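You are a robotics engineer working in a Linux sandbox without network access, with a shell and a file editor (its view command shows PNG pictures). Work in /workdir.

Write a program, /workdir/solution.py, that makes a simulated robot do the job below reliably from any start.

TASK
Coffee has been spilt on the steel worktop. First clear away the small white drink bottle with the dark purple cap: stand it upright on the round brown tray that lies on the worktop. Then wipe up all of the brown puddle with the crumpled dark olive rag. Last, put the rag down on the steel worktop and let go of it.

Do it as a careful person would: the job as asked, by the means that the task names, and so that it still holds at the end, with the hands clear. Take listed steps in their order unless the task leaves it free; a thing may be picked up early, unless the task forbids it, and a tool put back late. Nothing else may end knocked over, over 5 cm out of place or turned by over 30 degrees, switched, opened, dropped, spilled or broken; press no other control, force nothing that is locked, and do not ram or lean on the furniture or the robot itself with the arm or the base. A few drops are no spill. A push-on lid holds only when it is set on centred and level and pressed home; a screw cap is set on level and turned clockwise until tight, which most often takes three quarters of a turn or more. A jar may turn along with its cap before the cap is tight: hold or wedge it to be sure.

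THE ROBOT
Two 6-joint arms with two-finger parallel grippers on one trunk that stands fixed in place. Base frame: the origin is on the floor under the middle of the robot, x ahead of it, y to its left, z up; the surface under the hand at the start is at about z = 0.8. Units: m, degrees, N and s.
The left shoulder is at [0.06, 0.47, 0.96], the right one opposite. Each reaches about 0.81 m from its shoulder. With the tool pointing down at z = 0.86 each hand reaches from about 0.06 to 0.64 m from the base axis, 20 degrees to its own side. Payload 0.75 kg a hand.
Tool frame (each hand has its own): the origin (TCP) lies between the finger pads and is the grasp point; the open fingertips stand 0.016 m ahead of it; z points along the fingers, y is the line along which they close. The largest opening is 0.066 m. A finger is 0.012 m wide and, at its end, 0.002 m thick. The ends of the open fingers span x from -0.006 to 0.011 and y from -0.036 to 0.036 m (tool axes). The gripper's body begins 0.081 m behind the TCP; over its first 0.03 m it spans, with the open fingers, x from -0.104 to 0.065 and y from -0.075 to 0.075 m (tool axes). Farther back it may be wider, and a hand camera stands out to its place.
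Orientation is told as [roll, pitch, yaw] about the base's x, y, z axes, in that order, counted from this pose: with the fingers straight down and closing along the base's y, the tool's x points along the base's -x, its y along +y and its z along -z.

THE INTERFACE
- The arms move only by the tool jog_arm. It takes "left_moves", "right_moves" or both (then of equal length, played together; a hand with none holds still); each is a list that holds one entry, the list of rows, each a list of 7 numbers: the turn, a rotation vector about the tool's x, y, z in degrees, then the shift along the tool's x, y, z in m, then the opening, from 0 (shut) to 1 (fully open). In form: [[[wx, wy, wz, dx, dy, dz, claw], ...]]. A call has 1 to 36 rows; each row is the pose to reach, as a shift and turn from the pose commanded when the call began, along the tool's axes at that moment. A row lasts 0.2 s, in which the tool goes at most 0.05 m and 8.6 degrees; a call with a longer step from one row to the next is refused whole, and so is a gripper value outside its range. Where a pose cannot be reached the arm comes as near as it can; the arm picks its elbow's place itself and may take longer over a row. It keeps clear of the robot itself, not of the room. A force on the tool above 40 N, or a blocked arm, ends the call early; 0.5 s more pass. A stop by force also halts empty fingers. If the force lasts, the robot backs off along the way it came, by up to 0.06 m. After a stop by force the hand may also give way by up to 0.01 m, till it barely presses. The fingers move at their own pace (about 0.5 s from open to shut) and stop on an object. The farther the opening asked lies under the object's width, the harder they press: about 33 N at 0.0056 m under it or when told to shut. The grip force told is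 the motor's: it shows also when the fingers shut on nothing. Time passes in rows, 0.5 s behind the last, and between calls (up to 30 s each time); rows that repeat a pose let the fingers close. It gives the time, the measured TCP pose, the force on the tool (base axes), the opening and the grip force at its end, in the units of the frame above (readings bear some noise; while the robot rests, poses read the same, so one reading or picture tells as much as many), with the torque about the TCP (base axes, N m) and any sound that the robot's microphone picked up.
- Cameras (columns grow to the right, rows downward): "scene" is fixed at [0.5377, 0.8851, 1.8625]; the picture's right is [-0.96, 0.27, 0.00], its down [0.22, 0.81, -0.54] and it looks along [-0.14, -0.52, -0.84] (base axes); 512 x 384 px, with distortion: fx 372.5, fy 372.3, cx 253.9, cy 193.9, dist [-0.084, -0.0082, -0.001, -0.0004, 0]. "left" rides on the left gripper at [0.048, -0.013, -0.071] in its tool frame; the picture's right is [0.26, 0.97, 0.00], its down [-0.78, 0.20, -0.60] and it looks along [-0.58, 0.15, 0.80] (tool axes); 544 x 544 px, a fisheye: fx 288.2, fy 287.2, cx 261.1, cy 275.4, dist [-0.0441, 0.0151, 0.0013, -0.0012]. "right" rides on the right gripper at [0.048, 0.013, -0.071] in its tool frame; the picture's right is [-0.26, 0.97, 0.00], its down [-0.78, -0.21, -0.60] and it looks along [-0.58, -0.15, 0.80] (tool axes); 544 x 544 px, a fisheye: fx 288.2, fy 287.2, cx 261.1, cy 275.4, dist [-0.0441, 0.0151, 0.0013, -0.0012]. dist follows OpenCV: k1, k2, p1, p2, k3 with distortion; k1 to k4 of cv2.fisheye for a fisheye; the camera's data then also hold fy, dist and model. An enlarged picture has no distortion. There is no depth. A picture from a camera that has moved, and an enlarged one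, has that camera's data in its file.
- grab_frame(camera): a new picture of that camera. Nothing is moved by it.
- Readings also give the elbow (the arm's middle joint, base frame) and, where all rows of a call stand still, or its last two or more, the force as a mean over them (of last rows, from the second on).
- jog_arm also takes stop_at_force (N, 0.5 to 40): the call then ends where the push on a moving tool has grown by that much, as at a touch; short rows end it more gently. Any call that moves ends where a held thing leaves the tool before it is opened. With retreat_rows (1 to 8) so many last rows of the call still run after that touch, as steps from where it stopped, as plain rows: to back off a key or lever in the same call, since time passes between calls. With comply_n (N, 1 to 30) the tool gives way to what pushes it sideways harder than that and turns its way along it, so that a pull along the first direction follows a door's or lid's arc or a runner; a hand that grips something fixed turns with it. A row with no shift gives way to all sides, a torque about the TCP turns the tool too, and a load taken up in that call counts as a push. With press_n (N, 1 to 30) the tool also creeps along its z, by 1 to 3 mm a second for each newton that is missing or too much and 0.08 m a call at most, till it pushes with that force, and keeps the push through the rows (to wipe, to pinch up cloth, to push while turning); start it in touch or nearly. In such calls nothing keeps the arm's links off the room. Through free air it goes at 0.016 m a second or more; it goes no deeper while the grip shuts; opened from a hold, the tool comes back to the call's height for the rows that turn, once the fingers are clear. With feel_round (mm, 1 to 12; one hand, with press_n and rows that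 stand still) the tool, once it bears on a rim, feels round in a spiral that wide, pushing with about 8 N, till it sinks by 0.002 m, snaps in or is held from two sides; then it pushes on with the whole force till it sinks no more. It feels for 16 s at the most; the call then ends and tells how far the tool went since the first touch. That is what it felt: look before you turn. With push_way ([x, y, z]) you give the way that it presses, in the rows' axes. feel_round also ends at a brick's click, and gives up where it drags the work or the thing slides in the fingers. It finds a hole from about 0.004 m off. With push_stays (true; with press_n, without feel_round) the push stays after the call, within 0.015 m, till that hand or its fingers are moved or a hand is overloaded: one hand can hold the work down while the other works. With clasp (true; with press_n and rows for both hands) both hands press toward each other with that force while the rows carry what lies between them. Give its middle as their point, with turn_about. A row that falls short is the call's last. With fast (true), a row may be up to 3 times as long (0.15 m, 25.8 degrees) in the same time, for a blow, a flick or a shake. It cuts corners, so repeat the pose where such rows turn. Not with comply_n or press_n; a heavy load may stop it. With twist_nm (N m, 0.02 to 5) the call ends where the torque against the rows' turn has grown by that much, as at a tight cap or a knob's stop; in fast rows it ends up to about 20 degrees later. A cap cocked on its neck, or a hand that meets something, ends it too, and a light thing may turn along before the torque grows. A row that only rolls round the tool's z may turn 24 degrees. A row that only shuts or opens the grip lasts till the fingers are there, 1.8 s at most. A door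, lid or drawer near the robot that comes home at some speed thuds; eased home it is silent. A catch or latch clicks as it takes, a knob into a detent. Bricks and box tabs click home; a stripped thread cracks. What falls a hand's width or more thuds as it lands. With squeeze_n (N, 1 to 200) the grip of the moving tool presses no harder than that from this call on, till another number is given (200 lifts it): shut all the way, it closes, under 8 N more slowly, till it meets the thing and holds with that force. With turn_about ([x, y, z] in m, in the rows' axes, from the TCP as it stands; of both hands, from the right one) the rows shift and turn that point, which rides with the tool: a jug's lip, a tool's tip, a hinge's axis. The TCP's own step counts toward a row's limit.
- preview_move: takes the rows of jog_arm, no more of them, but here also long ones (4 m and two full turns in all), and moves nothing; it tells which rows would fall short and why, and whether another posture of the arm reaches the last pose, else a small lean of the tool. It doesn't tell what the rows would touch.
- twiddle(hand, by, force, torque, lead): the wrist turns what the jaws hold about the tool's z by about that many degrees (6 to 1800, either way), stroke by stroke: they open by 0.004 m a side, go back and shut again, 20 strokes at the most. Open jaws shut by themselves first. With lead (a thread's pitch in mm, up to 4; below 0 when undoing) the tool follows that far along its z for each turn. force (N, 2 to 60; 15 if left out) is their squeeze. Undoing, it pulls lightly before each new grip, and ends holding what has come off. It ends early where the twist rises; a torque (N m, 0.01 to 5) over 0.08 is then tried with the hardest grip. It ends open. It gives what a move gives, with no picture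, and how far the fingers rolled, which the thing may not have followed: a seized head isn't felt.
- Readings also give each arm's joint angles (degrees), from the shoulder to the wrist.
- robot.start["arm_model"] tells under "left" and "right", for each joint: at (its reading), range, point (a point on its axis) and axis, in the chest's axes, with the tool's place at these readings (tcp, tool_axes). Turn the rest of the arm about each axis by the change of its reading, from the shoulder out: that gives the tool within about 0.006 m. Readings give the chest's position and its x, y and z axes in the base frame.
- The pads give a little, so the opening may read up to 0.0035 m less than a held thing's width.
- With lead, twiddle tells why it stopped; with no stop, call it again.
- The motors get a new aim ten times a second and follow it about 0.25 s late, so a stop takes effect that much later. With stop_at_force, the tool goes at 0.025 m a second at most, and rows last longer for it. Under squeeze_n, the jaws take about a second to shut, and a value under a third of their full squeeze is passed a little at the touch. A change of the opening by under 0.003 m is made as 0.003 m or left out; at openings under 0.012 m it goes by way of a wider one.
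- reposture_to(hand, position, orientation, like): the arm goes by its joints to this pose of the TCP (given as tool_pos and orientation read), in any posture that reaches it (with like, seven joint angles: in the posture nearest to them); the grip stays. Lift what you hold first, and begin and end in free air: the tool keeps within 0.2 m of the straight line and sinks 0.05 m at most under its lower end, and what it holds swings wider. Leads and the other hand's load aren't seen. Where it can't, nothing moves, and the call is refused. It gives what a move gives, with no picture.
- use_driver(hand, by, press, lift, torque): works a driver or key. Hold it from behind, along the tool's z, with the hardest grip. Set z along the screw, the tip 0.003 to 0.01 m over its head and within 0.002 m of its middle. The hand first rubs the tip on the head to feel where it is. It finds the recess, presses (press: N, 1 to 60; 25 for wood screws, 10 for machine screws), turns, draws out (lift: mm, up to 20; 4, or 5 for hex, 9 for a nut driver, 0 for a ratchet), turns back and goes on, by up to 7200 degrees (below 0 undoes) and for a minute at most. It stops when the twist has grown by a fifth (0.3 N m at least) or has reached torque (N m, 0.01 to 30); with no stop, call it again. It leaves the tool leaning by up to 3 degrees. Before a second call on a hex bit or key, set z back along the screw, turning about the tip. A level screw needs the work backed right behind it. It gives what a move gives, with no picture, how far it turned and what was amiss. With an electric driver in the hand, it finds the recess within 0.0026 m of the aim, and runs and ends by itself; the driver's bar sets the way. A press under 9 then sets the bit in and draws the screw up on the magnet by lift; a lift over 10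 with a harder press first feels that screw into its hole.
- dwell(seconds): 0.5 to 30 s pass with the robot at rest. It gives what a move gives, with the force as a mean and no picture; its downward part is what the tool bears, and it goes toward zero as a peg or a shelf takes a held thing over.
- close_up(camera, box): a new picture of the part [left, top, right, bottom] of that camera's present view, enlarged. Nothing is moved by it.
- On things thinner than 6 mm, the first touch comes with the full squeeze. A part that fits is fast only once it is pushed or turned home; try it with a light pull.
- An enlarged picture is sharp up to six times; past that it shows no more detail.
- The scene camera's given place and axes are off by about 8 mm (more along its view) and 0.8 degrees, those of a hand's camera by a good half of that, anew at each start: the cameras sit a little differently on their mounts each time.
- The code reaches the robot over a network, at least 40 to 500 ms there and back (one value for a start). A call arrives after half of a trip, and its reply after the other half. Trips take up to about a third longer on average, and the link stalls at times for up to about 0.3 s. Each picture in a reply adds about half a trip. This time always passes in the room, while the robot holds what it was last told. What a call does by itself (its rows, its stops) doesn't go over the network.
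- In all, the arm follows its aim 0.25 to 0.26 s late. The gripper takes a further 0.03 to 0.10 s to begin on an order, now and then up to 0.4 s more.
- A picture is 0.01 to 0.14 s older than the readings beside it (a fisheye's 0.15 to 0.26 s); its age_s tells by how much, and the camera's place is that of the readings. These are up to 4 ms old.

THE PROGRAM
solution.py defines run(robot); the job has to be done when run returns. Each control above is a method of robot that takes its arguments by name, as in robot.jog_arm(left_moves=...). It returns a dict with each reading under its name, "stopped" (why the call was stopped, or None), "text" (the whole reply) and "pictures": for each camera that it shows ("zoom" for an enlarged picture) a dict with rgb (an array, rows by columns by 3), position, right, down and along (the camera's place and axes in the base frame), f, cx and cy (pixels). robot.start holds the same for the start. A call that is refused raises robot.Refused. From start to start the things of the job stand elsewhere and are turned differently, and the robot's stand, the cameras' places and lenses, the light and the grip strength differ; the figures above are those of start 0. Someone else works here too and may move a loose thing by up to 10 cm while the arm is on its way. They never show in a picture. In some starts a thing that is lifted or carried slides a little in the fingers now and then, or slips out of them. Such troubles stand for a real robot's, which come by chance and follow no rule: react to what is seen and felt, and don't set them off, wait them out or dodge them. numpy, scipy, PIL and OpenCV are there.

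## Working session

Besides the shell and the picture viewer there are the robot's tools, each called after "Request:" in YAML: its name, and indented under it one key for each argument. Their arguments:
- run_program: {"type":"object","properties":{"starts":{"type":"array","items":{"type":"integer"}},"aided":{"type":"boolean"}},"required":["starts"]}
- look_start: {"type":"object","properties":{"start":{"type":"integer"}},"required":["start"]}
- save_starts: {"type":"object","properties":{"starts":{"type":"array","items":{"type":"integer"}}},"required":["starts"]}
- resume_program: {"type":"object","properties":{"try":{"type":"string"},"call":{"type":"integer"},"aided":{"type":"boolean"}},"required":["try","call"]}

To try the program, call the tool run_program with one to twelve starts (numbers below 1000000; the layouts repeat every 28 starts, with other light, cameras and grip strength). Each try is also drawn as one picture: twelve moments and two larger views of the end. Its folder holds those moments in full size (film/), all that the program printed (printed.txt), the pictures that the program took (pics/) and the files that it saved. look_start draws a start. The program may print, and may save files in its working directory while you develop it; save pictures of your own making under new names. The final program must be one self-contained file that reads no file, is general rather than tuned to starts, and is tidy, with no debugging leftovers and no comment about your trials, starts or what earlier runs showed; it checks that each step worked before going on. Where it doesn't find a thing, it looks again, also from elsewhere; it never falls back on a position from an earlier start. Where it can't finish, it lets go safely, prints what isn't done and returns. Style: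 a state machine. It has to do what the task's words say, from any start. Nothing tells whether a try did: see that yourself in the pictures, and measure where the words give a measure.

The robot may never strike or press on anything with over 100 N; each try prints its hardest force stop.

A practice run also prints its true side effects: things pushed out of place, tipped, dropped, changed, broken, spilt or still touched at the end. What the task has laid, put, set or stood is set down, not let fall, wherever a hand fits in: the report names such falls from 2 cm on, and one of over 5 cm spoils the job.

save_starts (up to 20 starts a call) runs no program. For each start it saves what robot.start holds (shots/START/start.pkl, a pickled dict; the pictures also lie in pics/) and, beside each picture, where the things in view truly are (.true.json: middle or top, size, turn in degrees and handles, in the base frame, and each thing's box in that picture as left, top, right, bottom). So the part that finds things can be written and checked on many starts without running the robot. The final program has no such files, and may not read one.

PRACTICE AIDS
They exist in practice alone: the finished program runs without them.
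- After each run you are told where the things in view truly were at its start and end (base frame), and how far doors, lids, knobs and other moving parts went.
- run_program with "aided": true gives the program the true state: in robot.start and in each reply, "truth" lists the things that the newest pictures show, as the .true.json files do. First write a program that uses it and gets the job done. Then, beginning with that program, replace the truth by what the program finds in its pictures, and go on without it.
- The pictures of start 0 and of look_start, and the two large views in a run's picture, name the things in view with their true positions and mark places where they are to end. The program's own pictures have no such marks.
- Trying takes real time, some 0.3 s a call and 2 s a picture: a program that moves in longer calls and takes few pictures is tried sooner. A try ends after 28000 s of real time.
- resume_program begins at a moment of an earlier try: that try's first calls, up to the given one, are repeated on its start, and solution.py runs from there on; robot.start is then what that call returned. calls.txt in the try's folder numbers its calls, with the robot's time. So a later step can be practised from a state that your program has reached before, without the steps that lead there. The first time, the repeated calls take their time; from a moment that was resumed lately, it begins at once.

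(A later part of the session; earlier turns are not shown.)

View /workdir/tmp/scene0.png

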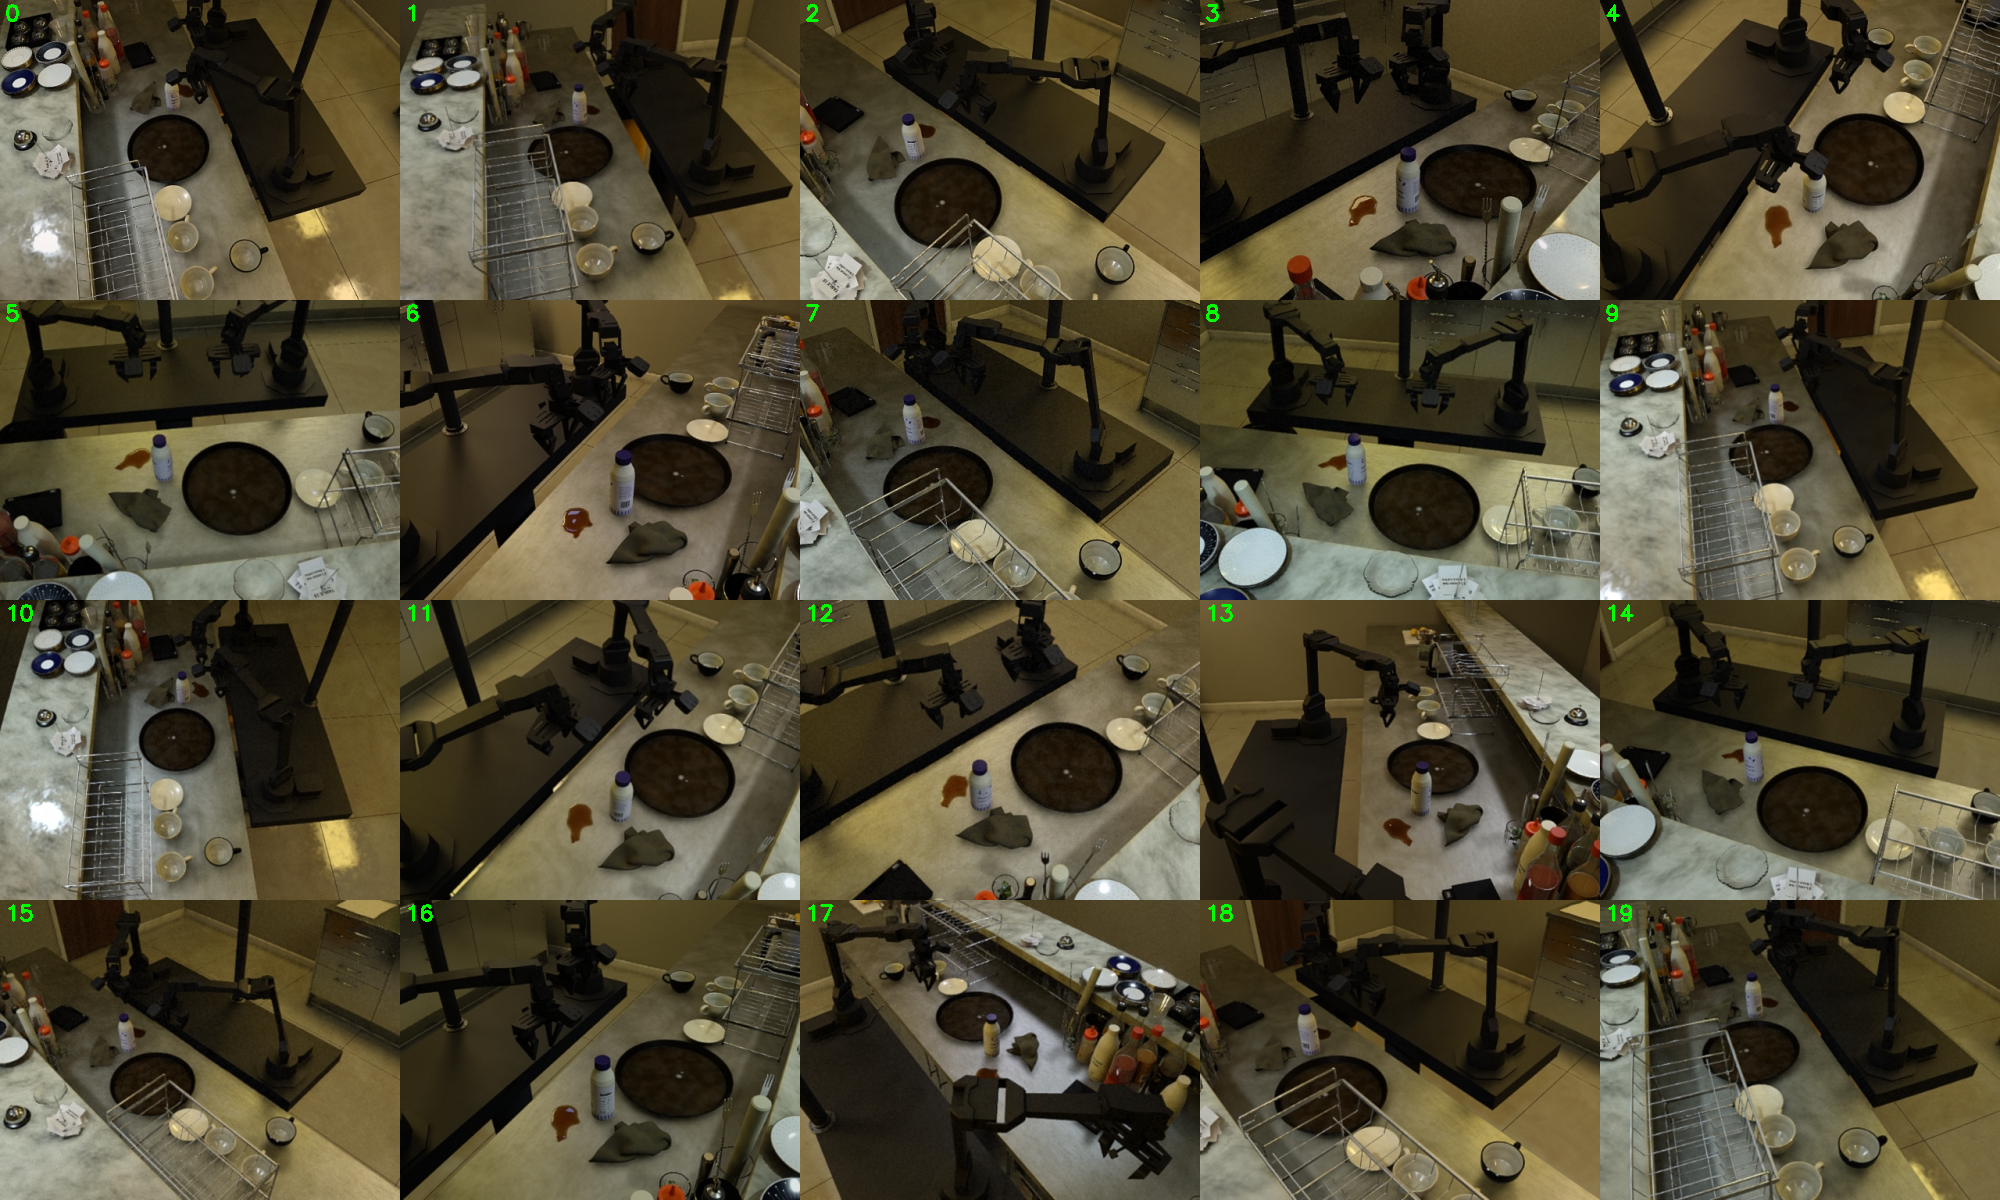

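View /workdir/tmp/right0.png

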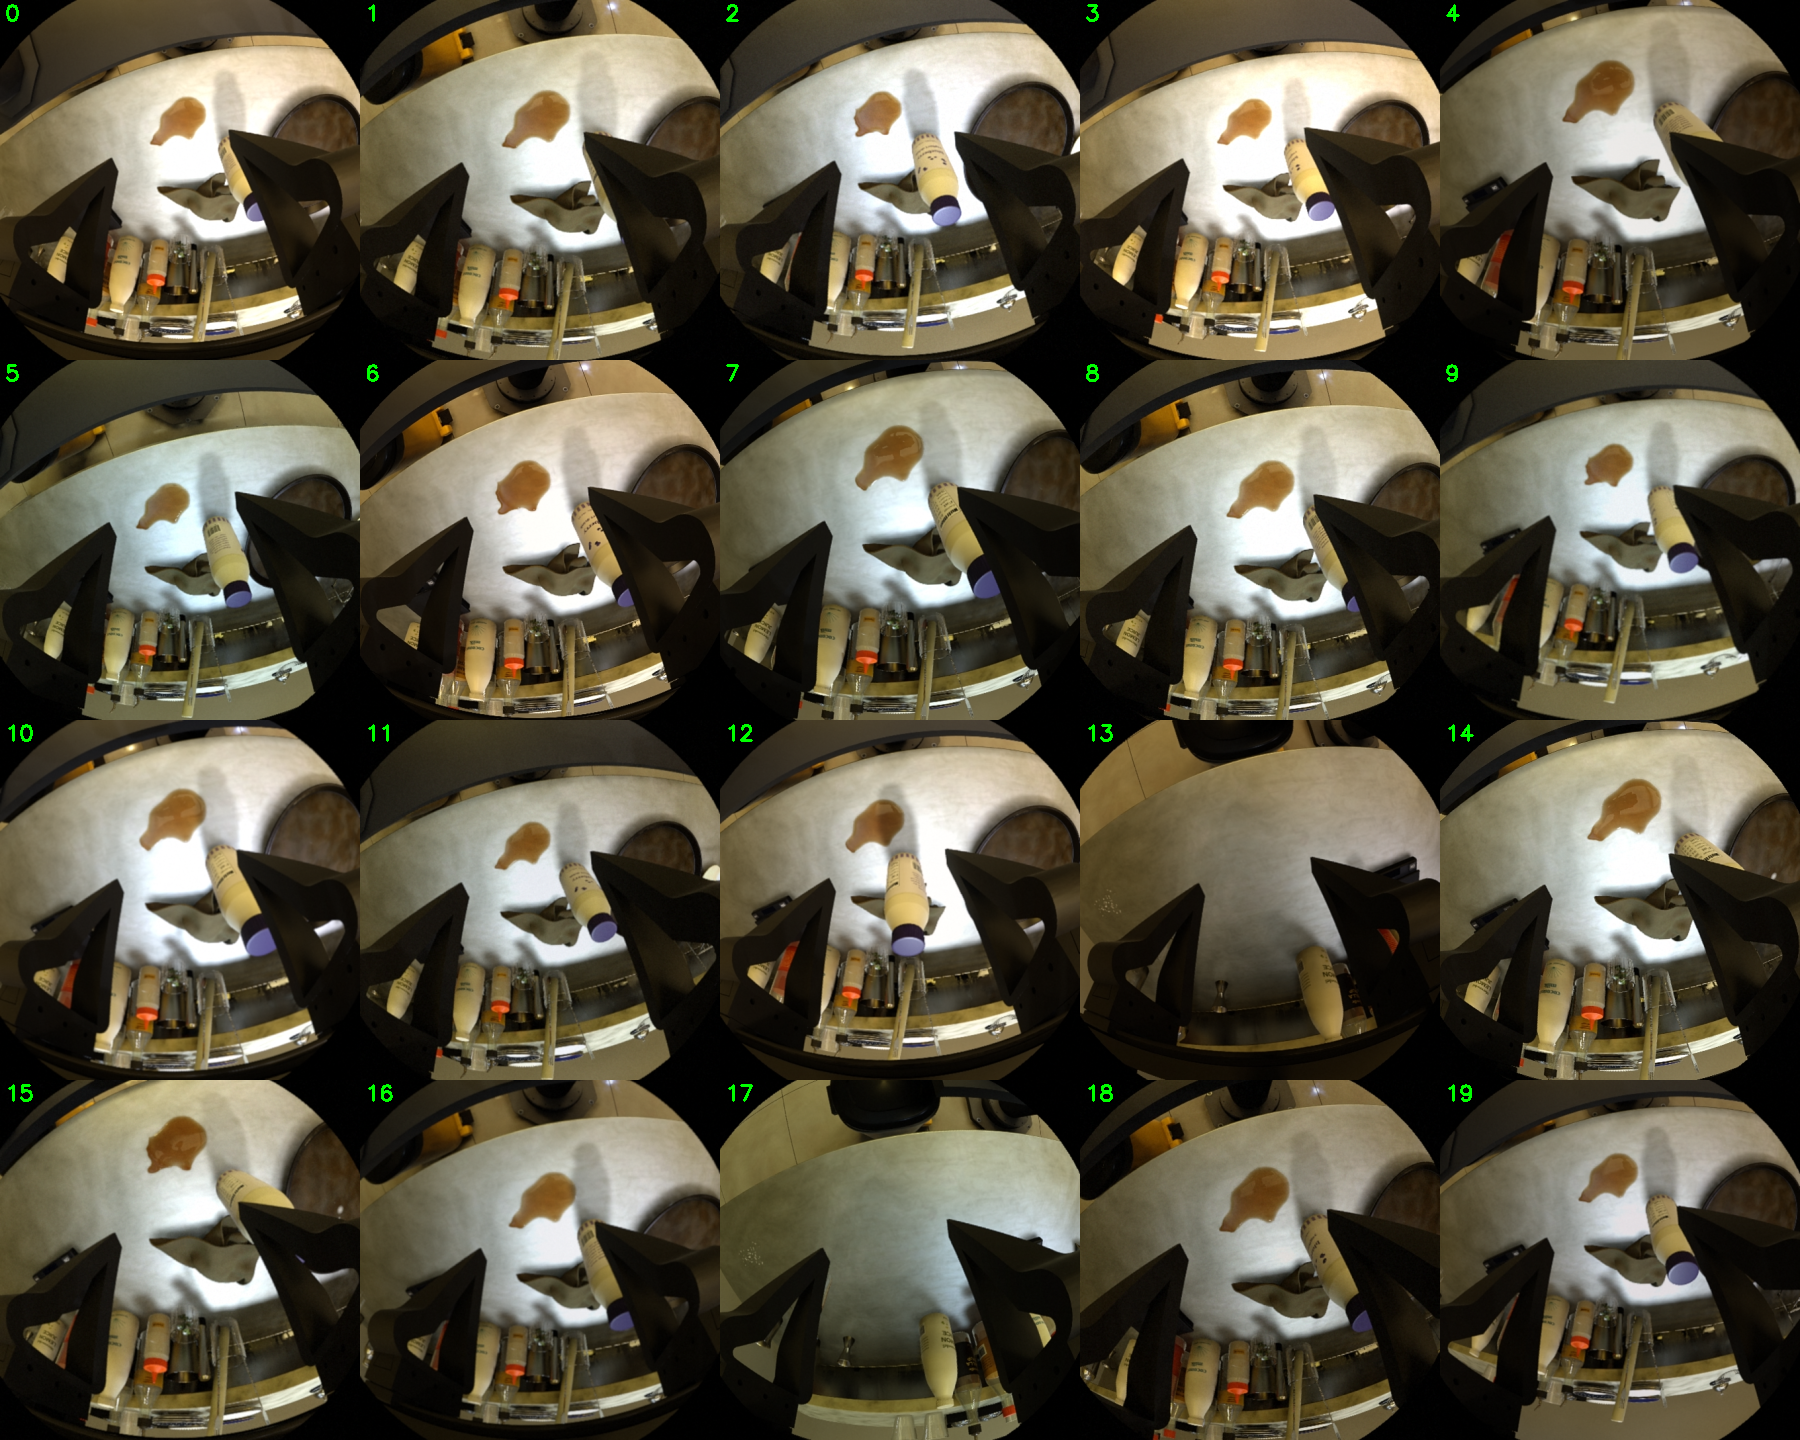

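```bash
cd /workdir; python3 - <<'E'
import cv2, numpy as np
ims=[cv2.resize(cv2.imread(f'shots/{i}/pics/000_scene.png'),None,fx=1.8,fy=1.8,interpolation=cv2.INTER_CUBIC) for i in (3,12,13,8)]
im=np.vstack([np.hstack(ims[:2]),np.hstack(ims[2:])])
im=(255*(im/255.)**0.7).astype(np.uint8)
cv2.imwrite('tmp/a.png',im)
E
python3 - <<'E'
import json
for i in (0,1,12,15,24):
  for x in json.load(open(f'/workdir/shots/{i}/pics/000_scene.true.json'))['things']:
    if 'rag' in x['name']: print(x)
import glob
al={}
for f in glob.glob('/workdir/shots/*/pics/*.true.json'):
    t=json.load(open(f))['things']
    w=[x for x in t if x['name']=='steel worktop']
    if not w: continue
    w=w[0]['top']
    for x in t:
        c=x.get('centre',x.get('top'))
        if 'yog' in x['name']: continue
        k=(x['name'],round(c[0]-w[0]+0.5,2),round(c[1]-w[1]+0.2,2))
        al[k]=(c[2],x.get('size'),x.get('foot_top_z'))
for k in sorted(al):
    if k[0]!='bottle cap': print(k,al[k])
E
```

```text
{'name': 'wiping rag', 'centre': [0.528, -0.125, 0.814], 'corners': [[0.611, -0.096, 0.813], [0.533, -0.036, 0.804], [0.457, -0.101, 0.81], [0.459, -0.235, 0.811]], 'top_z': 0.843, 'own_corners': [[0.463, -0.073, 0.802], [0.552, -0.043, 0.802], [0.533, -0.036, 0.804], [0.459, -0.235, 0.811]], 'lies_open': 0.31, 'box': [166, 104, 206, 147]}
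{'name': 'wiping rag', 'centre': [0.578, -0.125, 0.814], 'corners': [[0.661, -0.096, 0.813], [0.583, -0.035, 0.804], [0.507, -0.1, 0.81], [0.509, -0.235, 0.811]], 'top_z': 0.843, 'own_corners': [[0.513, -0.073, 0.802], [0.602, -0.043, 0.802], [0.583, -0.035, 0.804], [0.509, -0.235, 0.811]], 'lies_open': 0.31, 'box': [169, 129, 211, 163]}
{'name': 'wiping rag', 'centre': [0.528, -0.075, 0.814], 'corners': [[0.611, -0.046, 0.813], [0.533, 0.015, 0.804], [0.457, -0.05, 0.81], [0.459, -0.185, 0.811]], 'top_z': 0.843, 'own_corners': [[0.463, -0.023, 0.802], [0.552, 0.007, 0.802], [0.533, 0.015, 0.804], [0.459, -0.185, 0.811]], 'lies_open': 0.31, 'box': [199, 263, 298, 319]}
{'name': 'wiping rag', 'centre': [0.528, -0.175, 0.814], 'corners': [[0.611, -0.146, 0.813], [0.533, -0.086, 0.804], [0.457, -0.151, 0.81], [0.459, -0.285, 0.811]], 'top_z': 0.843, 'own_corners': [[0.463, -0.123, 0.802], [0.552, -0.093, 0.802], [0.533, -0.086, 0.804], [0.459, -0.285, 0.811]], 'lies_open': 0.31, 'box': [114, 172, 154, 214]}
{'name': 'wiping rag', 'centre': [0.528, -0.125, 0.814], 'corners': [[0.611, -0.096, 0.813], [0.533, -0.036, 0.804], [0.457, -0.101, 0.81], [0.459, -0.235, 0.811]], 'top_z': 0.843, 'own_corners': [[0.463, -0.073, 0.802], [0.552, -0.043, 0.802], [0.533, -0.036, 0.804], [0.459, -0.235, 0.811]], 'lies_open': 0.31, 'box': [234, 279, 342, 331]}
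('bar scale', 0.51, -0.47) (0.815, [0.184, 0.138, 0.03], [0.8, 0.829])
('bar spoon', 0.74, -0.17) (0.959, [0.023, 0.016, 0.303], [0.807, 1.11])
('bar spoon', 0.77, -0.11) (0.958, [0.023, 0.012, 0.303], [0.807, 1.108])
('blood orange syrup bottle', 0.63, -0.49) (0.957, [0.078, 0.077, 0.315], [0.8, 1.115])
('coconut milk bottle', 0.66, -0.4) (0.919, [0.081, 0.081, 0.239], [0.8, 1.039])
('lemon juice bottle', 0.65, -0.67) (0.919, [0.081, 0.081, 0.239], [0.8, 1.039])
('long muddler', 0.77, -0.18) (0.977, [0.035, 0.035, 0.338], [0.807, 1.147])
('mint sprig', 0.67, -0.23) (0.837, [0.042, 0.041, 0.057], [0.809, 0.866])
('ribbed glass', 0.67, -0.23) (0.836, [0.066, 0.064, 0.072], [0.8, 0.872])
('saucer', 0.52, 0.44) (0.81, [0.148, 0.148, 0.02], [0.8, 0.82])
('scale power key', 0.44, -0.41) (0.823, None, None)
('scale tare key', 0.46, -0.55) (0.823, None, None)
('serving tray', 0.46, 0.16) (0.812, [0.357, 0.357, 0.024], [0.8, 0.824])
('serving tray', 0.47, 0.17) (0.812, [0.357, 0.357, 0.024], [0.8, 0.824])
('serving tray', 0.48, 0.18) (0.812, [0.357, 0.357, 0.024], [0.8, 0.824])
('serving tray', 0.51, 0.16) (0.812, [0.357, 0.357, 0.024], [0.8, 0.824])
('serving tray', 0.57, 0.17) (0.812, [0.357, 0.357, 0.024], [0.8, 0.824])
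('squeeze bottle', 0.69, -0.3) (0.869, [0.056, 0.056, 0.138], [0.8, 0.938])
('steel muddler', 0.72, -0.2) (0.883, [0.028, 0.028, 0.166], [0.8, 0.966])
('steel worktop', 0.5, 0.2) (0.8, [1.1, 0.56], None)
('tumbler', 0.45, -0.92) (0.846, [0.08, 0.078, 0.092], [0.8, 0.892])
('wiping rag', 0.53, -0.12) (0.814, None, None)
```

View /workdir/tmp/a.png

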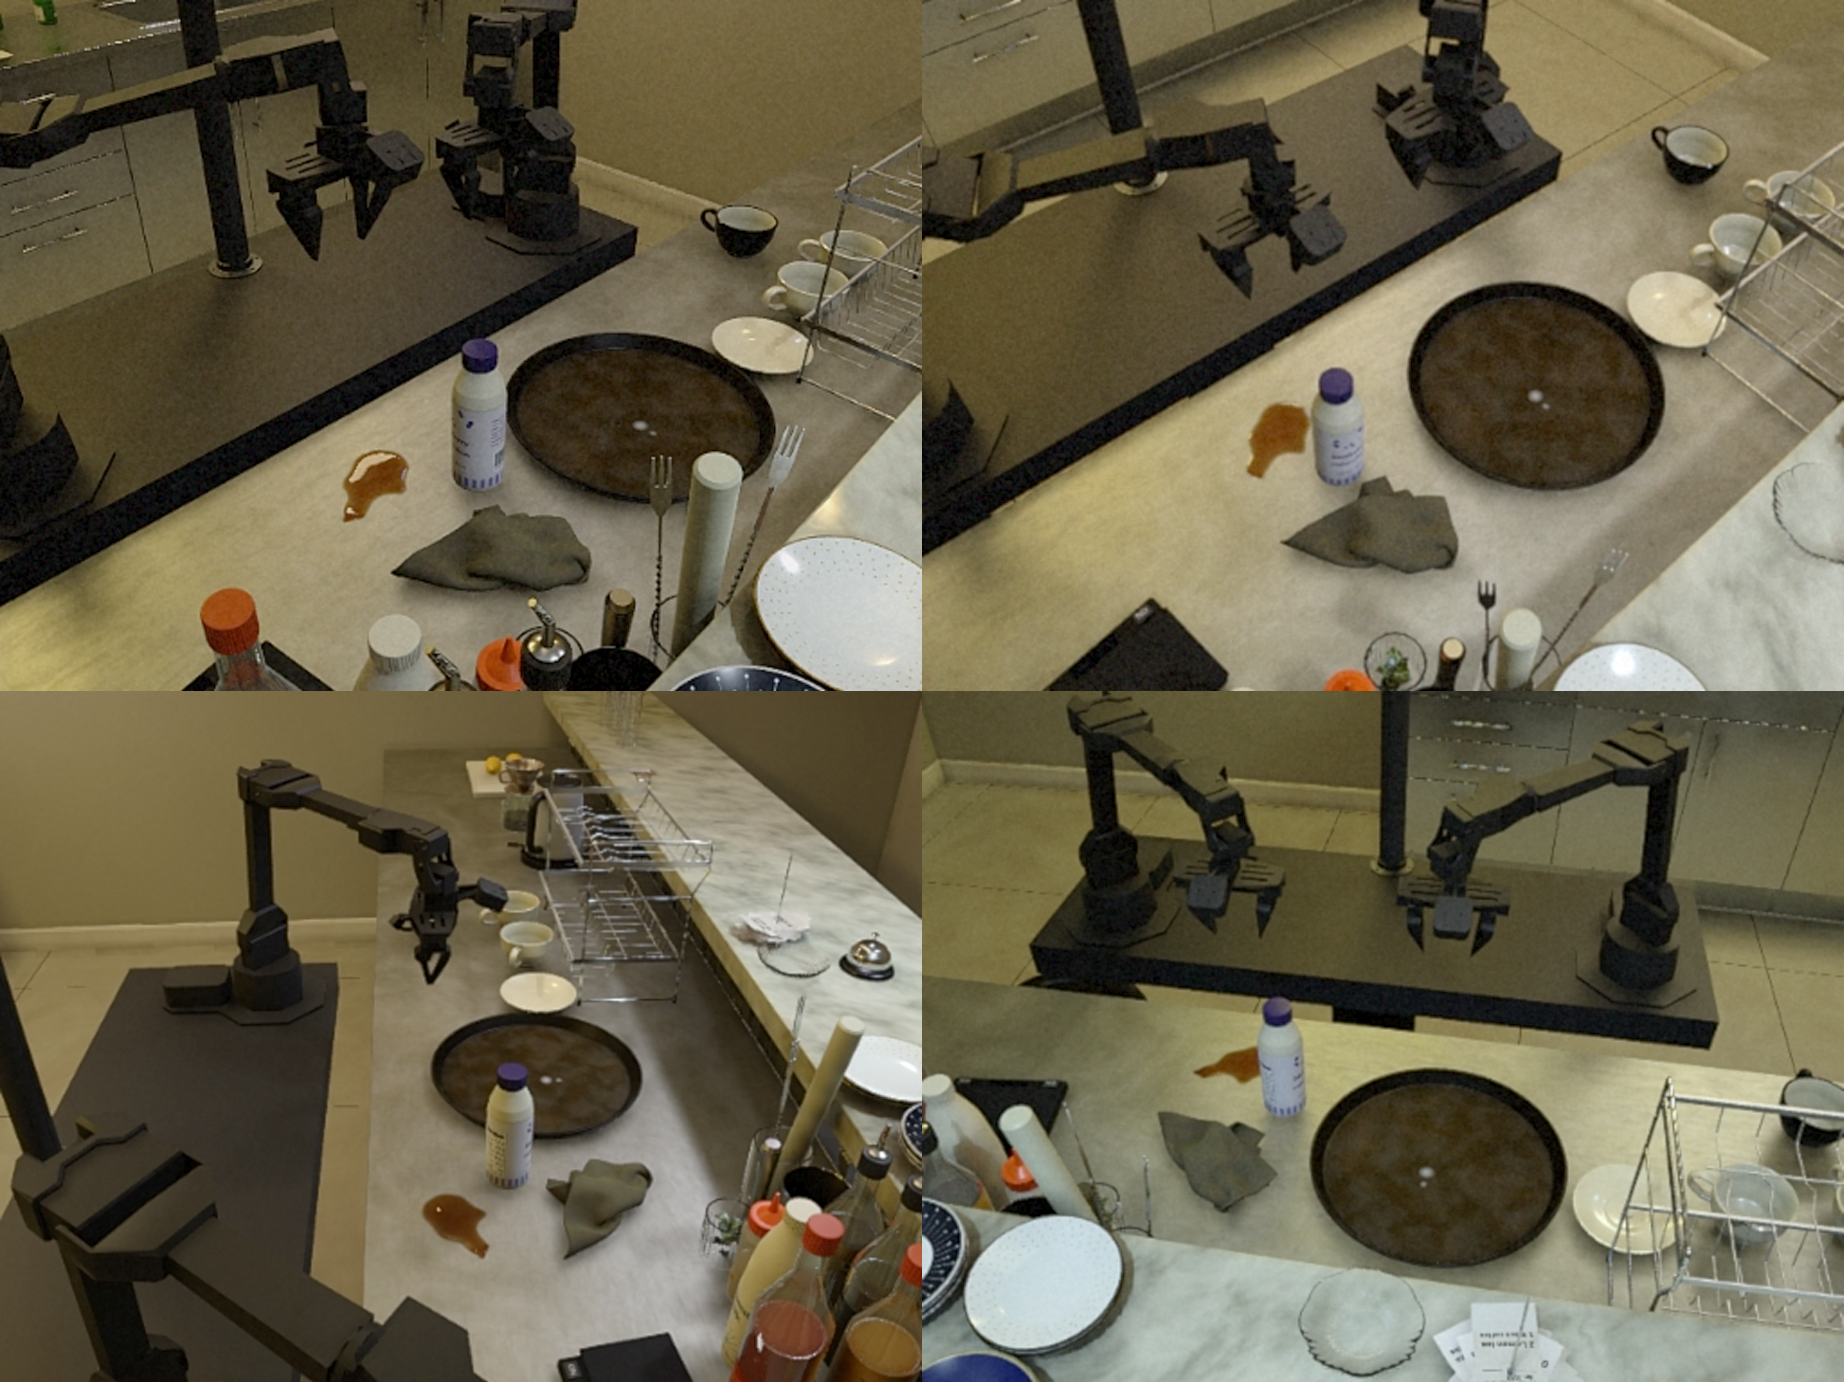

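```bash
cd /workdir; mkdir -p dev; cat > dev/base0.py <<'E'
import numpy as np, cv2, time, pickle
from scipy.spatial.transform import Rotation as Rot
R0=np.diag([-1.,1,-1])
SH={'left':np.array([.06,.47,.96]),'right':np.array([.06,-.47,.96])}
def rpy(o): return Rot.from_euler('xyz',o,degrees=True).as_matrix()@R0
def att(yaw,tilt,spin=0):
    return Rot.from_euler('z',yaw,degrees=True).as_matrix()@Rot.from_euler('y',-tilt,degrees=True).as_matrix()@Rot.from_euler('z',spin,degrees=True).as_matrix()@R0
def azim(h,p): return np.degrees(np.arctan2(p[1]-SH[h][1],p[0]-SH[h][0]))
class B:
    def __init__(s,robot):
        s.r=robot; s.last=robot.start; s.claw={'left':1.,'right':1.}; s.truth=robot.start.get('truth'); s.log=[]
    def pose(s,h): return np.array(s.last[h+'_tool_pos']),rpy(s.last[h+'_orientation'])
    def note(s,rep,tag=''):
        s.last={**s.last,**rep}
        if rep.get('truth'): s.truth=rep['truth']
        s.log.append((tag,rep))
        return rep
    def say(s,h,tag=''):
        l=s.last
        print(tag,'t',l['time_s'],l[h+'_tool_pos'],l[h+'_orientation'],'F',l[h+'_force'],'op',l[h+'_opening'],l[h+'_gripper_force'],'stop',l['stopped'])
    def rows(s,h,p,R=None,claw=None,step=.03,turn=6.,hold=0):
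        p0,Ra=s.pose(h)
        R=Ra if R is None else R
        d=Ra.T@(np.array(p)-p0); w=Rot.from_matrix(Ra.T@R).as_rotvec(degrees=True)
        n=int(max(1,np.ceil(np.linalg.norm(d)/step),np.ceil(np.linalg.norm(w)/turn)))
        if claw is not None: s.claw[h]=claw
        rows=[[*(w*k/n),*(d*k/n),s.claw[h]] for k in range(1,n+1)]
        return [[float(x) for x in r] for r in rows+[rows[-1]]*hold]
    def move(s,h,p,R=None,claw=None,step=.03,turn=6.,hold=0,tag='',**kw):
        rep=s.note(s.r.jog_arm(**{h+'_moves':[s.rows(h,p,R,claw,step,turn,hold)]},**kw),tag)
        s.say(h,f'{tag} -> {np.round(p,4)}')
        return rep
    def grip(s,h,claw,n=3,**kw):
        s.claw[h]=claw
        rep=s.note(s.r.jog_arm(**{h+'_moves':[[[0,0,0,0,0,0,claw]]*n]},**kw)); s.say(h,'grip'); return rep
    def thing(s,name):
        t=s.truth
        t=t['things'] if isinstance(t,dict) and 'things' in t else t
        return [x for x in t if x['name']==name]
E
cat > dev/e1.py <<'E'
def run(robot):
    b=B(robot)
    print(type(robot.start.get('truth')), str(robot.start.get('truth'))[:600])
    bot=np.array([0.405,-0.054,0.98])
    h='left'
    R=att(azim(h,bot),40)
    t=time.time()
    rep=b.move(h,bot-0.12*R[:,2]+[0,0,0.0],R)
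    print(time.time()-t, rep['text'], rep.keys(), rep['pictures'].keys())
    rep=b.move(h,bot-0.12*R[:,2],R)
    t=time.time()
    rep=robot.grab_frame(camera='left'); print(time.time()-t, rep['text'], rep.keys(), rep['pictures'].keys())
    rep=robot.close_up(camera='scene',box=[190,90,260,160]); print(rep['text'], {k:v if k!='rgb' else v.shape for k,v in rep['pictures']['zoom'].items()})
    rep=robot.close_up(camera='left',box=[170,170,370,370]); print(rep['text'], {k:v if k!='rgb' else v.shape for k,v in rep['pictures']['zoom'].items()})
    print(robot.preview_move(left_moves=[[[0,0,0,0,0,0.3,1]]])['text'])
    print(robot.dwell(seconds=0.5)['text'])
E
cat dev/base0.py dev/e1.py > solution.py
```

```text
(no output)
```

Request:
run_program:
  starts: [0]
  aided: true

```text
start 0: the program ran to its end; ended at 7 s after 7 calls; force stops 0; side effects: none; picture: runs/003_start0/film.png
truly, at the start (base frame, m): yoghurt drink bottle middle [0.405, -0.054, 0.893], turned -156.0 degrees; serving tray middle [0.48, 0.18, 0.812], turned -90.0 degrees; wiping rag middle [0.528, -0.125, 0.814], its own corners [[0.463, -0.073, 0.802], [0.552, -0.043, 0.802], [0.533, -0.036, 0.804], [0.459, -0.235, 0.811]], 31% lying open; steel worktop top [0.5, 0.2, 0.8], turned -90.0 degrees; bottle cap middle [0.405, -0.054, 0.98], turned -156.0 degrees; saucer middle [0.521, 0.439, 0.81], turned -90.0 degrees
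truly, at the end (base frame, m): yoghurt drink bottle middle [0.405, -0.054, 0.893], turned -156.0 degrees; serving tray middle [0.48, 0.18, 0.812], turned -90.0 degrees; wiping rag middle [0.528, -0.125, 0.814], its own corners [[0.463, -0.073, 0.802], [0.552, -0.043, 0.802], [0.533, -0.036, 0.804], [0.459, -0.235, 0.811]], 31% lying open; steel worktop top [0.5, 0.2, 0.8], turned -90.0 degrees; bottle cap middle [0.405, -0.054, 0.98], turned -156.0 degrees; scale power key middle [0.44, -0.413, 0.823], slid to -0.0 (shut 0.0, open 0.002); bar spoon middle [0.736, -0.175, 0.959], turned 132.0 degrees
truly, parts that move: scale power key slides from 0 (shut) to 2 (open) mm: -0 at the start, -0 to -0 on the way, -0 at the end
.6]
right_elbow: [0.1129, -0.3791, 1.2469]
left joints allow a turn about the tool's z of: [170.0, -170.0]
chest position: [-0.0001, -0.0, 0.96]
chest axes: [[1.0, 0.0, 0.0], [0.0, 1.0, 0.0], [0.0, 0.0, 1.0]] dict_keys(['stopped', 'text', 'time_s', 'left_tool_pos', 'left_orientation', 'left_force', 'left_ft_torque', 'left_opening', 'left_gripper_force', 'left_joint angles', 'left_elbow', 'right_tool_pos', 'right_orientation', 'right_force', 'right_ft_torque', 'right_opening', 'right_gripper_force', 'right_joint angles', 'right_elbow', "left joints allow a turn about the tool's z of", 'chest position', 'chest axes', 'truth', 'pictures']) dict_keys([])
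 -> [0.3626 0.0104 1.0719] t 4.2 [0.3625, 0.0101, 1.0716] [-0.2, -40.0, -56.7] F [8.9, -16.8, 5.4] op 0.066 0.0 stop None
1.7805769443511963 taken dict_keys(['stopped', 'text', 'taken', 'truth', 'pictures']) dict_keys(['left'])
5.42 times; it has an f, cx and cy of its own {'position': array([0.5377, 0.8851, 1.8625]), 'right': array([-0.9639,  0.2662,  0.    ]), 'down': array([ 0.2238,  0.8105, -0.5413]), 'along': array([-0.1441, -0.5218, -0.8408]), 'f': 2017.7, 'cx': 413.9, 'cy': 567.5, 'age_s': 0.036, 'rgb': (384, 512, 3)}
2.43 times; it has an f, cx and cy of its own {'position': array([0.3062, 0.0723, 1.0939]), 'right': array([ 0.7022,  0.6917, -0.1681]), 'down': array([ 0.2891, -0.0613,  0.9553]), 'along': array([ 0.6506, -0.7195, -0.2431]), 'f': 701.5, 'cx': 245.4, 'cy': 288.0, 'age_s': 0.23, 'rgb': (544, 544, 3)}
left hand would fall short: row 1 (row 1: joint 2 at its end (1 is at the shoulder); short by 0.016 m and 0.0 degrees; no clear posture reaches the last pose from here; it does with the tool turned by [-25.0, -16.0, 0.0] degrees about the base axes)
time_s: 6.9
left_tool_pos: [0.3624, 0.0105, 1.0713]
left_orientation: [-0.3, -40.0, -56.7]
left_force: [8.5, -14.3, 4.7]
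left_mean force: [9.07, -15.37, 4.45]
left_ft_torque: [0.4, 0.14, 0.03]
left_opening: 0.066
left_gripper_force: 0.1
left_joint angles: [56.5, 12.3, 0.0, 80.8, 0.5, 46.9, -0.5]
left_elbow: [0.127, 0.3679, 1.24]
right_tool_pos: [0.2627, -0.1242, 1.0813]
right_orientation: [-0.7, 0.2, 0.0]
right_force: [1.4, 1.3, 1.8]
right_mean force: [1.44, 1.42, 1.45]
right_ft_torque: [0.02, 0.09, 0.05]
right_opening: 0.066
right_gripper_force: 0.1
right_joint angles: [59.7, 8.9, 0.0, 74.6, -0.1, 97.2, 59.6]
right_elbow: [0.1129, -0.3791, 1.2469]
chest position: [-0.0001, -0.0, 0.96]
chest axes: [[1.0, 0.0, 0.0], [0.0, 1.0, 0.0], [0.0, 0.0, 1.0]]
```

```bash
cd /workdir/runs/003_start0; ls -R . | head -50; cat calls.txt | cut -c1-300; head -c 1800 printed.txt; python3 - <<'E'
import cv2,numpy as np,glob
fs=sorted(glob.glob('pics/*.png')); print(fs)
ims=[cv2.resize(cv2.imread(f),(int(544*cv2.imread(f).shape[1]/cv2.imread(f).shape[0]),544)) for f in fs[-3:]]
cv2.imwrite('/workdir/tmp/a.png',np.hstack(ims))
E
```

```text
.:
calls.txt
film
film.png
pics
printed.txt
solution.py

./film:
00_0s.png
01_0s.png
02_0s.png
03_5s.png
04_5s.png
05_5s.png
06_5s.png
07_5s.png
08_5s.png
09_7s.png
10_7s.png
11_7s.png

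./pics:
000_left.json
000_left.png
000_right.json
000_right.png
000_scene.json
000_scene.png
003_left.json
003_left.png
004_zoom.json
004_zoom.png
005_zoom.json
005_zoom.png
1 3.2 s jog_arm
2 4.2 s jog_arm
3 4.4 s grab_frame
4 4.8 s close_up
5 5.2 s close_up
6 5.7 s preview_move
7 6.9 s dwell
<class 'list'> [{'name': 'yoghurt drink bottle', 'centre': [0.405, -0.054, 0.893], 'size': [0.063, 0.062, 0.187], 'yaw': -156.0, 'tilt': 0, 'foot_top_z': [0.8, 0.987]}, {'name': 'serving tray', 'centre': [0.48, 0.18, 0.812], 'size': [0.357, 0.357, 0.024], 'yaw': -90.0, 'tilt': 0, 'foot_top_z': [0.8, 0.824]}, {'name': 'wiping rag', 'centre': [0.528, -0.125, 0.814], 'corners': [[0.611, -0.096, 0.813], [0.533, -0.036, 0.804], [0.457, -0.101, 0.81], [0.459, -0.235, 0.811]], 'top_z': 0.843, 'own_corners': [[0.463, -0.073, 0.802], [0.552, -0.043, 0.802], [0.533, -0.036, 0.804], [0.459, -0.235, 0.811]], 'lies_open'
 -> [0.3626 0.0104 1.0719] t 3.2 [0.3624, 0.0074, 1.0606] [0.4, -38.5, -56.6] F [9.1, -16.1, 3.9] op 0.066 0.1 stop None
2.355164051055908 time_s: 3.2
left_tool_pos: [0.3624, 0.0074, 1.0606]
left_orientation: [0.4, -38.5, -56.6]
left_force: [9.1, -16.1, 3.9]
left_ft_torque: [0.44, 0.18, 0.03]
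left_opening: 0.066
left_gripper_force: 0.1
left_joint angles: [57.1, 13.7, 0.0, 80.2, -0.9, 47.6, 0.9]
left_elbow: [0.13, 0.362, 1.2372]
right_tool_pos: [0.2628, -0.1241, 1.0815]
right_orientation: [-0.6, 0.2, 0.0]
right_force: [1.5, 2.0, 1.5]
right_ft_torque: [-0.02, 0.07, 0.03]
right_opening: 0.066
right_gripper_force: 0.1
right_joint angles: [59.7, 8.9, 0.0, 74.6, -0.1, 97.2, 59.6]
right_elbow: [0.1129, -0.3791, 1.2469]
left joints allow a turn about the tool's z of: [170.0, -170.0]
chest position: [-0.0001, -0.0, 0.96]
chest axes: [[1.0, 0.0, 0.0], [0.0, 1.0, 0.0], [0.0, 0.0, 1.0]] dict_keys(['stopped', 'text', 'time_s', 'left_tool_pos', 'left_orientation', 'left_force', 'left_ft_torque', 'left_opening', 'left_gripper_force', 'left_joint angles', 'left_elbow', 'right_tool_pos', 'right_orientation', 'right_force', 'right_ft_torque', 'right_opening', 'right_gripper_force', '['pics/000_left.png', 'pics/000_right.png', 'pics/000_scene.png', 'pics/003_left.png', 'pics/004_zoom.png', 'pics/005_zoom.png']
```

View /workdir/tmp/a.png

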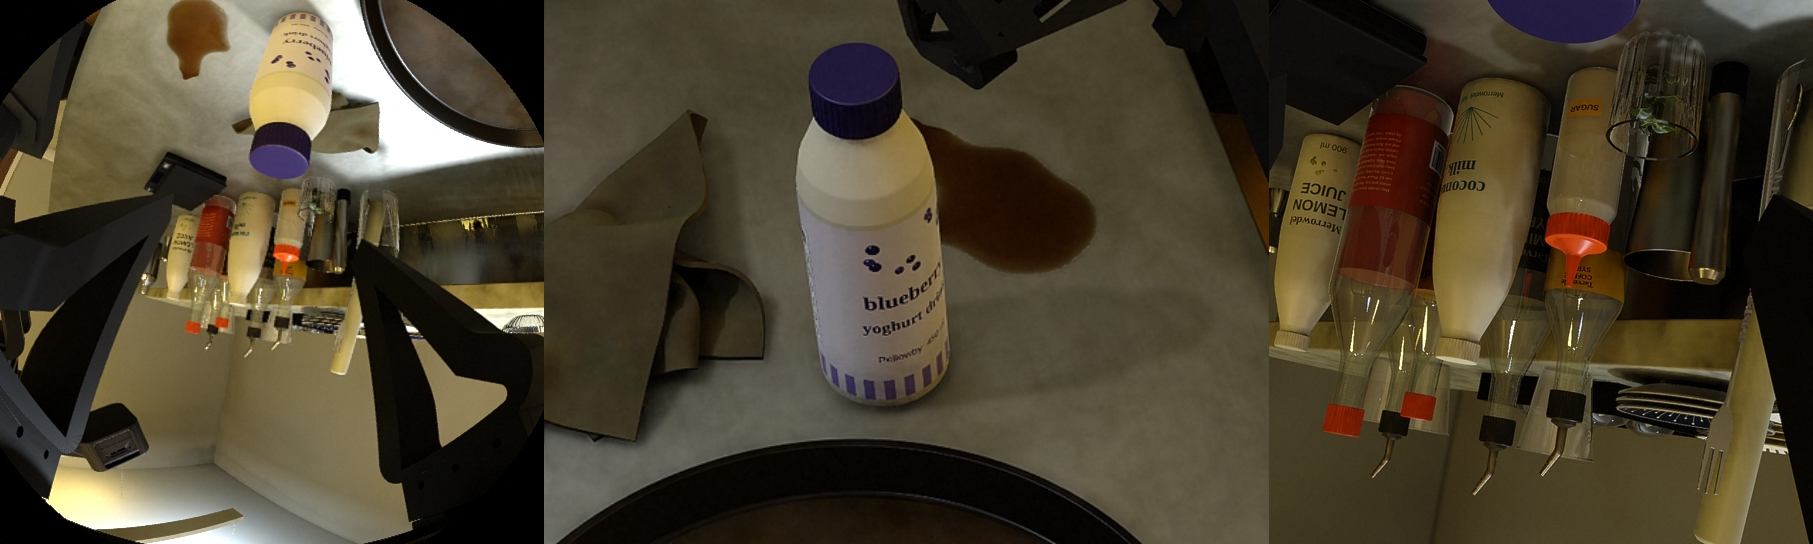

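```bash
cd /workdir; cat > dev/e2.py <<'E'
def run(robot):
    b=B(robot)
    cap=np.array(b.thing('yoghurt drink bottle')[0]['centre']); cap[2]=0.982
    tray=np.array(b.thing('serving tray')[0]['centre'])
    h='left'
    R=att(azim(h,cap),40)
    def look():
        rep=b.note(robot.grab_frame(camera=h),'look'); print('   truth',[(x['name'],x['centre'],x['tilt']) for x in rep['truth'] if 'yog' in x['name']])
    for d in (0.12,0.06,0.03,0.0):
        b.move(h,cap-d*R[:,2],R); b.move(h,cap-d*R[:,2],R); look()
    b.grip(h,0,5); look()
    p=b.pose(h)[0]; zg=p[2]
    for k in range(8):
        b.note(robot.jog_arm(left_moves=[[[0,0,0,*(b.pose(h)[1].T@[0,0,0.008]).tolist(),0]]])); b.say(h,'up')
    look()
    tgt=np.array([tray[0],tray[1],b.pose(h)[0][2]])
    R=att(azim(h,tgt),40)
    b.move(h,tgt,R,step=0.015,turn=3); look()
    for k in range(16):
        b.note(robot.jog_arm(left_moves=[[[0,0,0,*(b.pose(h)[1].T@[0,0,-0.004]).tolist(),0]]])); b.say(h,'down')
        if k>5 and b.last['left_force'][2]>18: break
    look()
    b.grip(h,1,4); look()
    p,R=b.pose(h)
    b.move(h,p-0.1*R[:,2]); look()
    pickle.dump(b.log,open('log.pkl','wb'))
E
cat dev/base0.py dev/e2.py > solution.py
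```

```text
(no output)
```

Request:
run_program:
  starts: [0]
  aided: true

```text
start 0: the program ran to its end; ended at 49 s after 46 calls; force stops 0; side effects: none; picture: runs/004_start0/film.png
truly, at the start (base frame, m): yoghurt drink bottle middle [0.405, -0.054, 0.893], turned -156.0 degrees; serving tray middle [0.48, 0.18, 0.812], turned -90.0 degrees; wiping rag middle [0.528, -0.125, 0.814], its own corners [[0.463, -0.073, 0.802], [0.552, -0.043, 0.802], [0.533, -0.036, 0.804], [0.459, -0.235, 0.811]], 31% lying open; steel worktop top [0.5, 0.2, 0.8], turned -90.0 degrees; bottle cap middle [0.405, -0.054, 0.98], turned -156.0 degrees; saucer middle [0.521, 0.439, 0.81], turned -90.0 degrees
truly, at the end (base frame, m): yoghurt drink bottle middle [0.48, 0.179, 0.898], turned -134.0 degrees; serving tray middle [0.48, 0.18, 0.812], turned -90.0 degrees; wiping rag middle [0.528, -0.125, 0.814], its own corners [[0.463, -0.073, 0.802], [0.552, -0.043, 0.802], [0.533, -0.036, 0.804], [0.459, -0.235, 0.811]], 31% lying open; steel worktop top [0.5, 0.2, 0.8], turned -90.0 degrees; bottle cap middle [0.48, 0.179, 0.985], turned -134.0 degrees; saucer middle [0.521, 0.439, 0.81], turned -90.0 degrees; scale power key middle [0.44, -0.413, 0.823], slid to -0.0 (shut 0.0, open 0.002); coffee cup middle [0.508, 0.578, 0.834], turned -117.0 degrees; glass dish middle [0.868, 0.144, 1.03], turned -80.0 degrees
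truly, parts that move: scale power key slides from 0 (shut) to 2 (open) mm: -0 at the start, -0 to -0 on the way, -0 at the end
one
up t 21.6 [0.4055, -0.0572, 1.0184] [-0.3, -38.6, -56.4] F [-7.1, 9.3, -10.3] op 0.0377 32.5 stop None
up t 22.6 [0.4052, -0.0573, 1.024] [-0.3, -38.5, -56.4] F [-6.8, 10.4, -12.0] op 0.0377 33.1 stop None
   truth [('yoghurt drink bottle', [0.398, -0.055, 0.936], 4)]
 -> [0.48  0.18  1.024] t 27.4 [0.4805, 0.1778, 1.022] [-1.3, -39.6, -34.2] F [7.9, -4.8, -6.2] op 0.0377 32.8 stop None
   truth [('yoghurt drink bottle', [0.474, 0.179, 0.933], 3)]
down t 28.8 [0.4809, 0.1783, 1.0223] [-1.3, -39.7, -34.0] F [13.2, -8.9, 0.2] op 0.0377 33.1 stop None
down t 29.8 [0.4807, 0.1783, 1.0201] [-1.3, -40.1, -34.0] F [11.8, -7.8, -0.1] op 0.0377 32.7 stop None
down t 30.8 [0.4804, 0.1787, 1.017] [-1.3, -40.2, -34.0] F [9.9, -7.5, 1.8] op 0.0377 32.4 stop None
down t 31.8 [0.4806, 0.1787, 1.0158] [-1.3, -40.5, -33.9] F [9.0, -6.8, -0.3] op 0.0377 33.1 stop None
down t 32.7 [0.4804, 0.1785, 1.0141] [-1.3, -40.8, -33.9] F [6.7, -4.4, 2.1] op 0.0377 33.0 stop None
down t 33.7 [0.4801, 0.1792, 1.0117] [-1.3, -40.9, -33.9] F [5.5, -5.0, 2.5] op 0.0377 32.8 stop None
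down t 34.7 [0.4808, 0.1787, 1.011] [-1.3, -41.3, -33.9] F [3.9, -2.6, 2.6] op 0.0377 33.0 stop None
down t 35.7 [0.4801, 0.1792, 1.0082] [-1.3, -41.5, -33.9] F [3.5, -1.0, 4.8] op 0.0377 33.0 stop None
down t 36.7 [0.4802, 0.1791, 1.0066] [-1.3, -41.7, -33.9] F [1.1, -0.6, 4.4] op 0.0377 33.7 stop None
down t 37.9 [0.4804, 0.1792, 1.0023] [-1.3, -41.6, -33.9] F [0.3, -1.3, 3.8] op 0.0377 32.8 stop None
down t 38.9 [0.4798, 0.1791, 0.9981] [-1.3, -41.6, -34.0] F [1.6, -2.1, 3.6] op 0.0377 32.7 stop None
down t 39.9 [0.4799, 0.1792, 0.9944] [-1.3, -41.7, -34.0] F [1.6, -1.9, 4.1] op 0.0377 32.9 stop None
down t 40.9 [0.4801, 0.1788, 0.9898] [-1.3, -41.7, -34.0] F [0.7, -2.7, 3.8] op 0.0377 32.8 stop None
down t 42.0 [0.4805, 0.1788, 0.9883] [-1.3, -42.1, -34.0] F [3.3, -2.3, 4.6] op 0.0377 32.5 stop None
down t 42.9 [0.4814, 0.1785, 0.9884] [-1.3, -42.6, -34.0] F [3.1, -3.0, 9.0] op 0.0377 33.3 stop None
down t 43.9 [0.4824, 0.1783, 0.9881] [-1.2, -43.2, -34.0] F [3.1, -1.8, 10.2] op 0.0377 33.7 stop None
   truth [('yoghurt drink bottle', [0.478, 0.177, 0.899], 2)]
grip t 46.9 [0.4828, 0.1781, 0.9881] [-1.4, -43.4, -33.8] F [0.7, -0.1, 0.9] op 0.0658 0.2 stop None
   truth [('yoghurt drink bottle', [0.48, 0.179, 0.898], 0)]
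 -> [0.4271 0.2183 1.0607] t 48.9 [0.4293, 0.2154, 1.0455] [-1.4, -41.7, -34.0] F [11.3, -8.0, 0.7] op 0.0658 0.1 stop None
   truth [('yoghurt drink bottle', [0.48, 0.179, 0.898], 0)]
```

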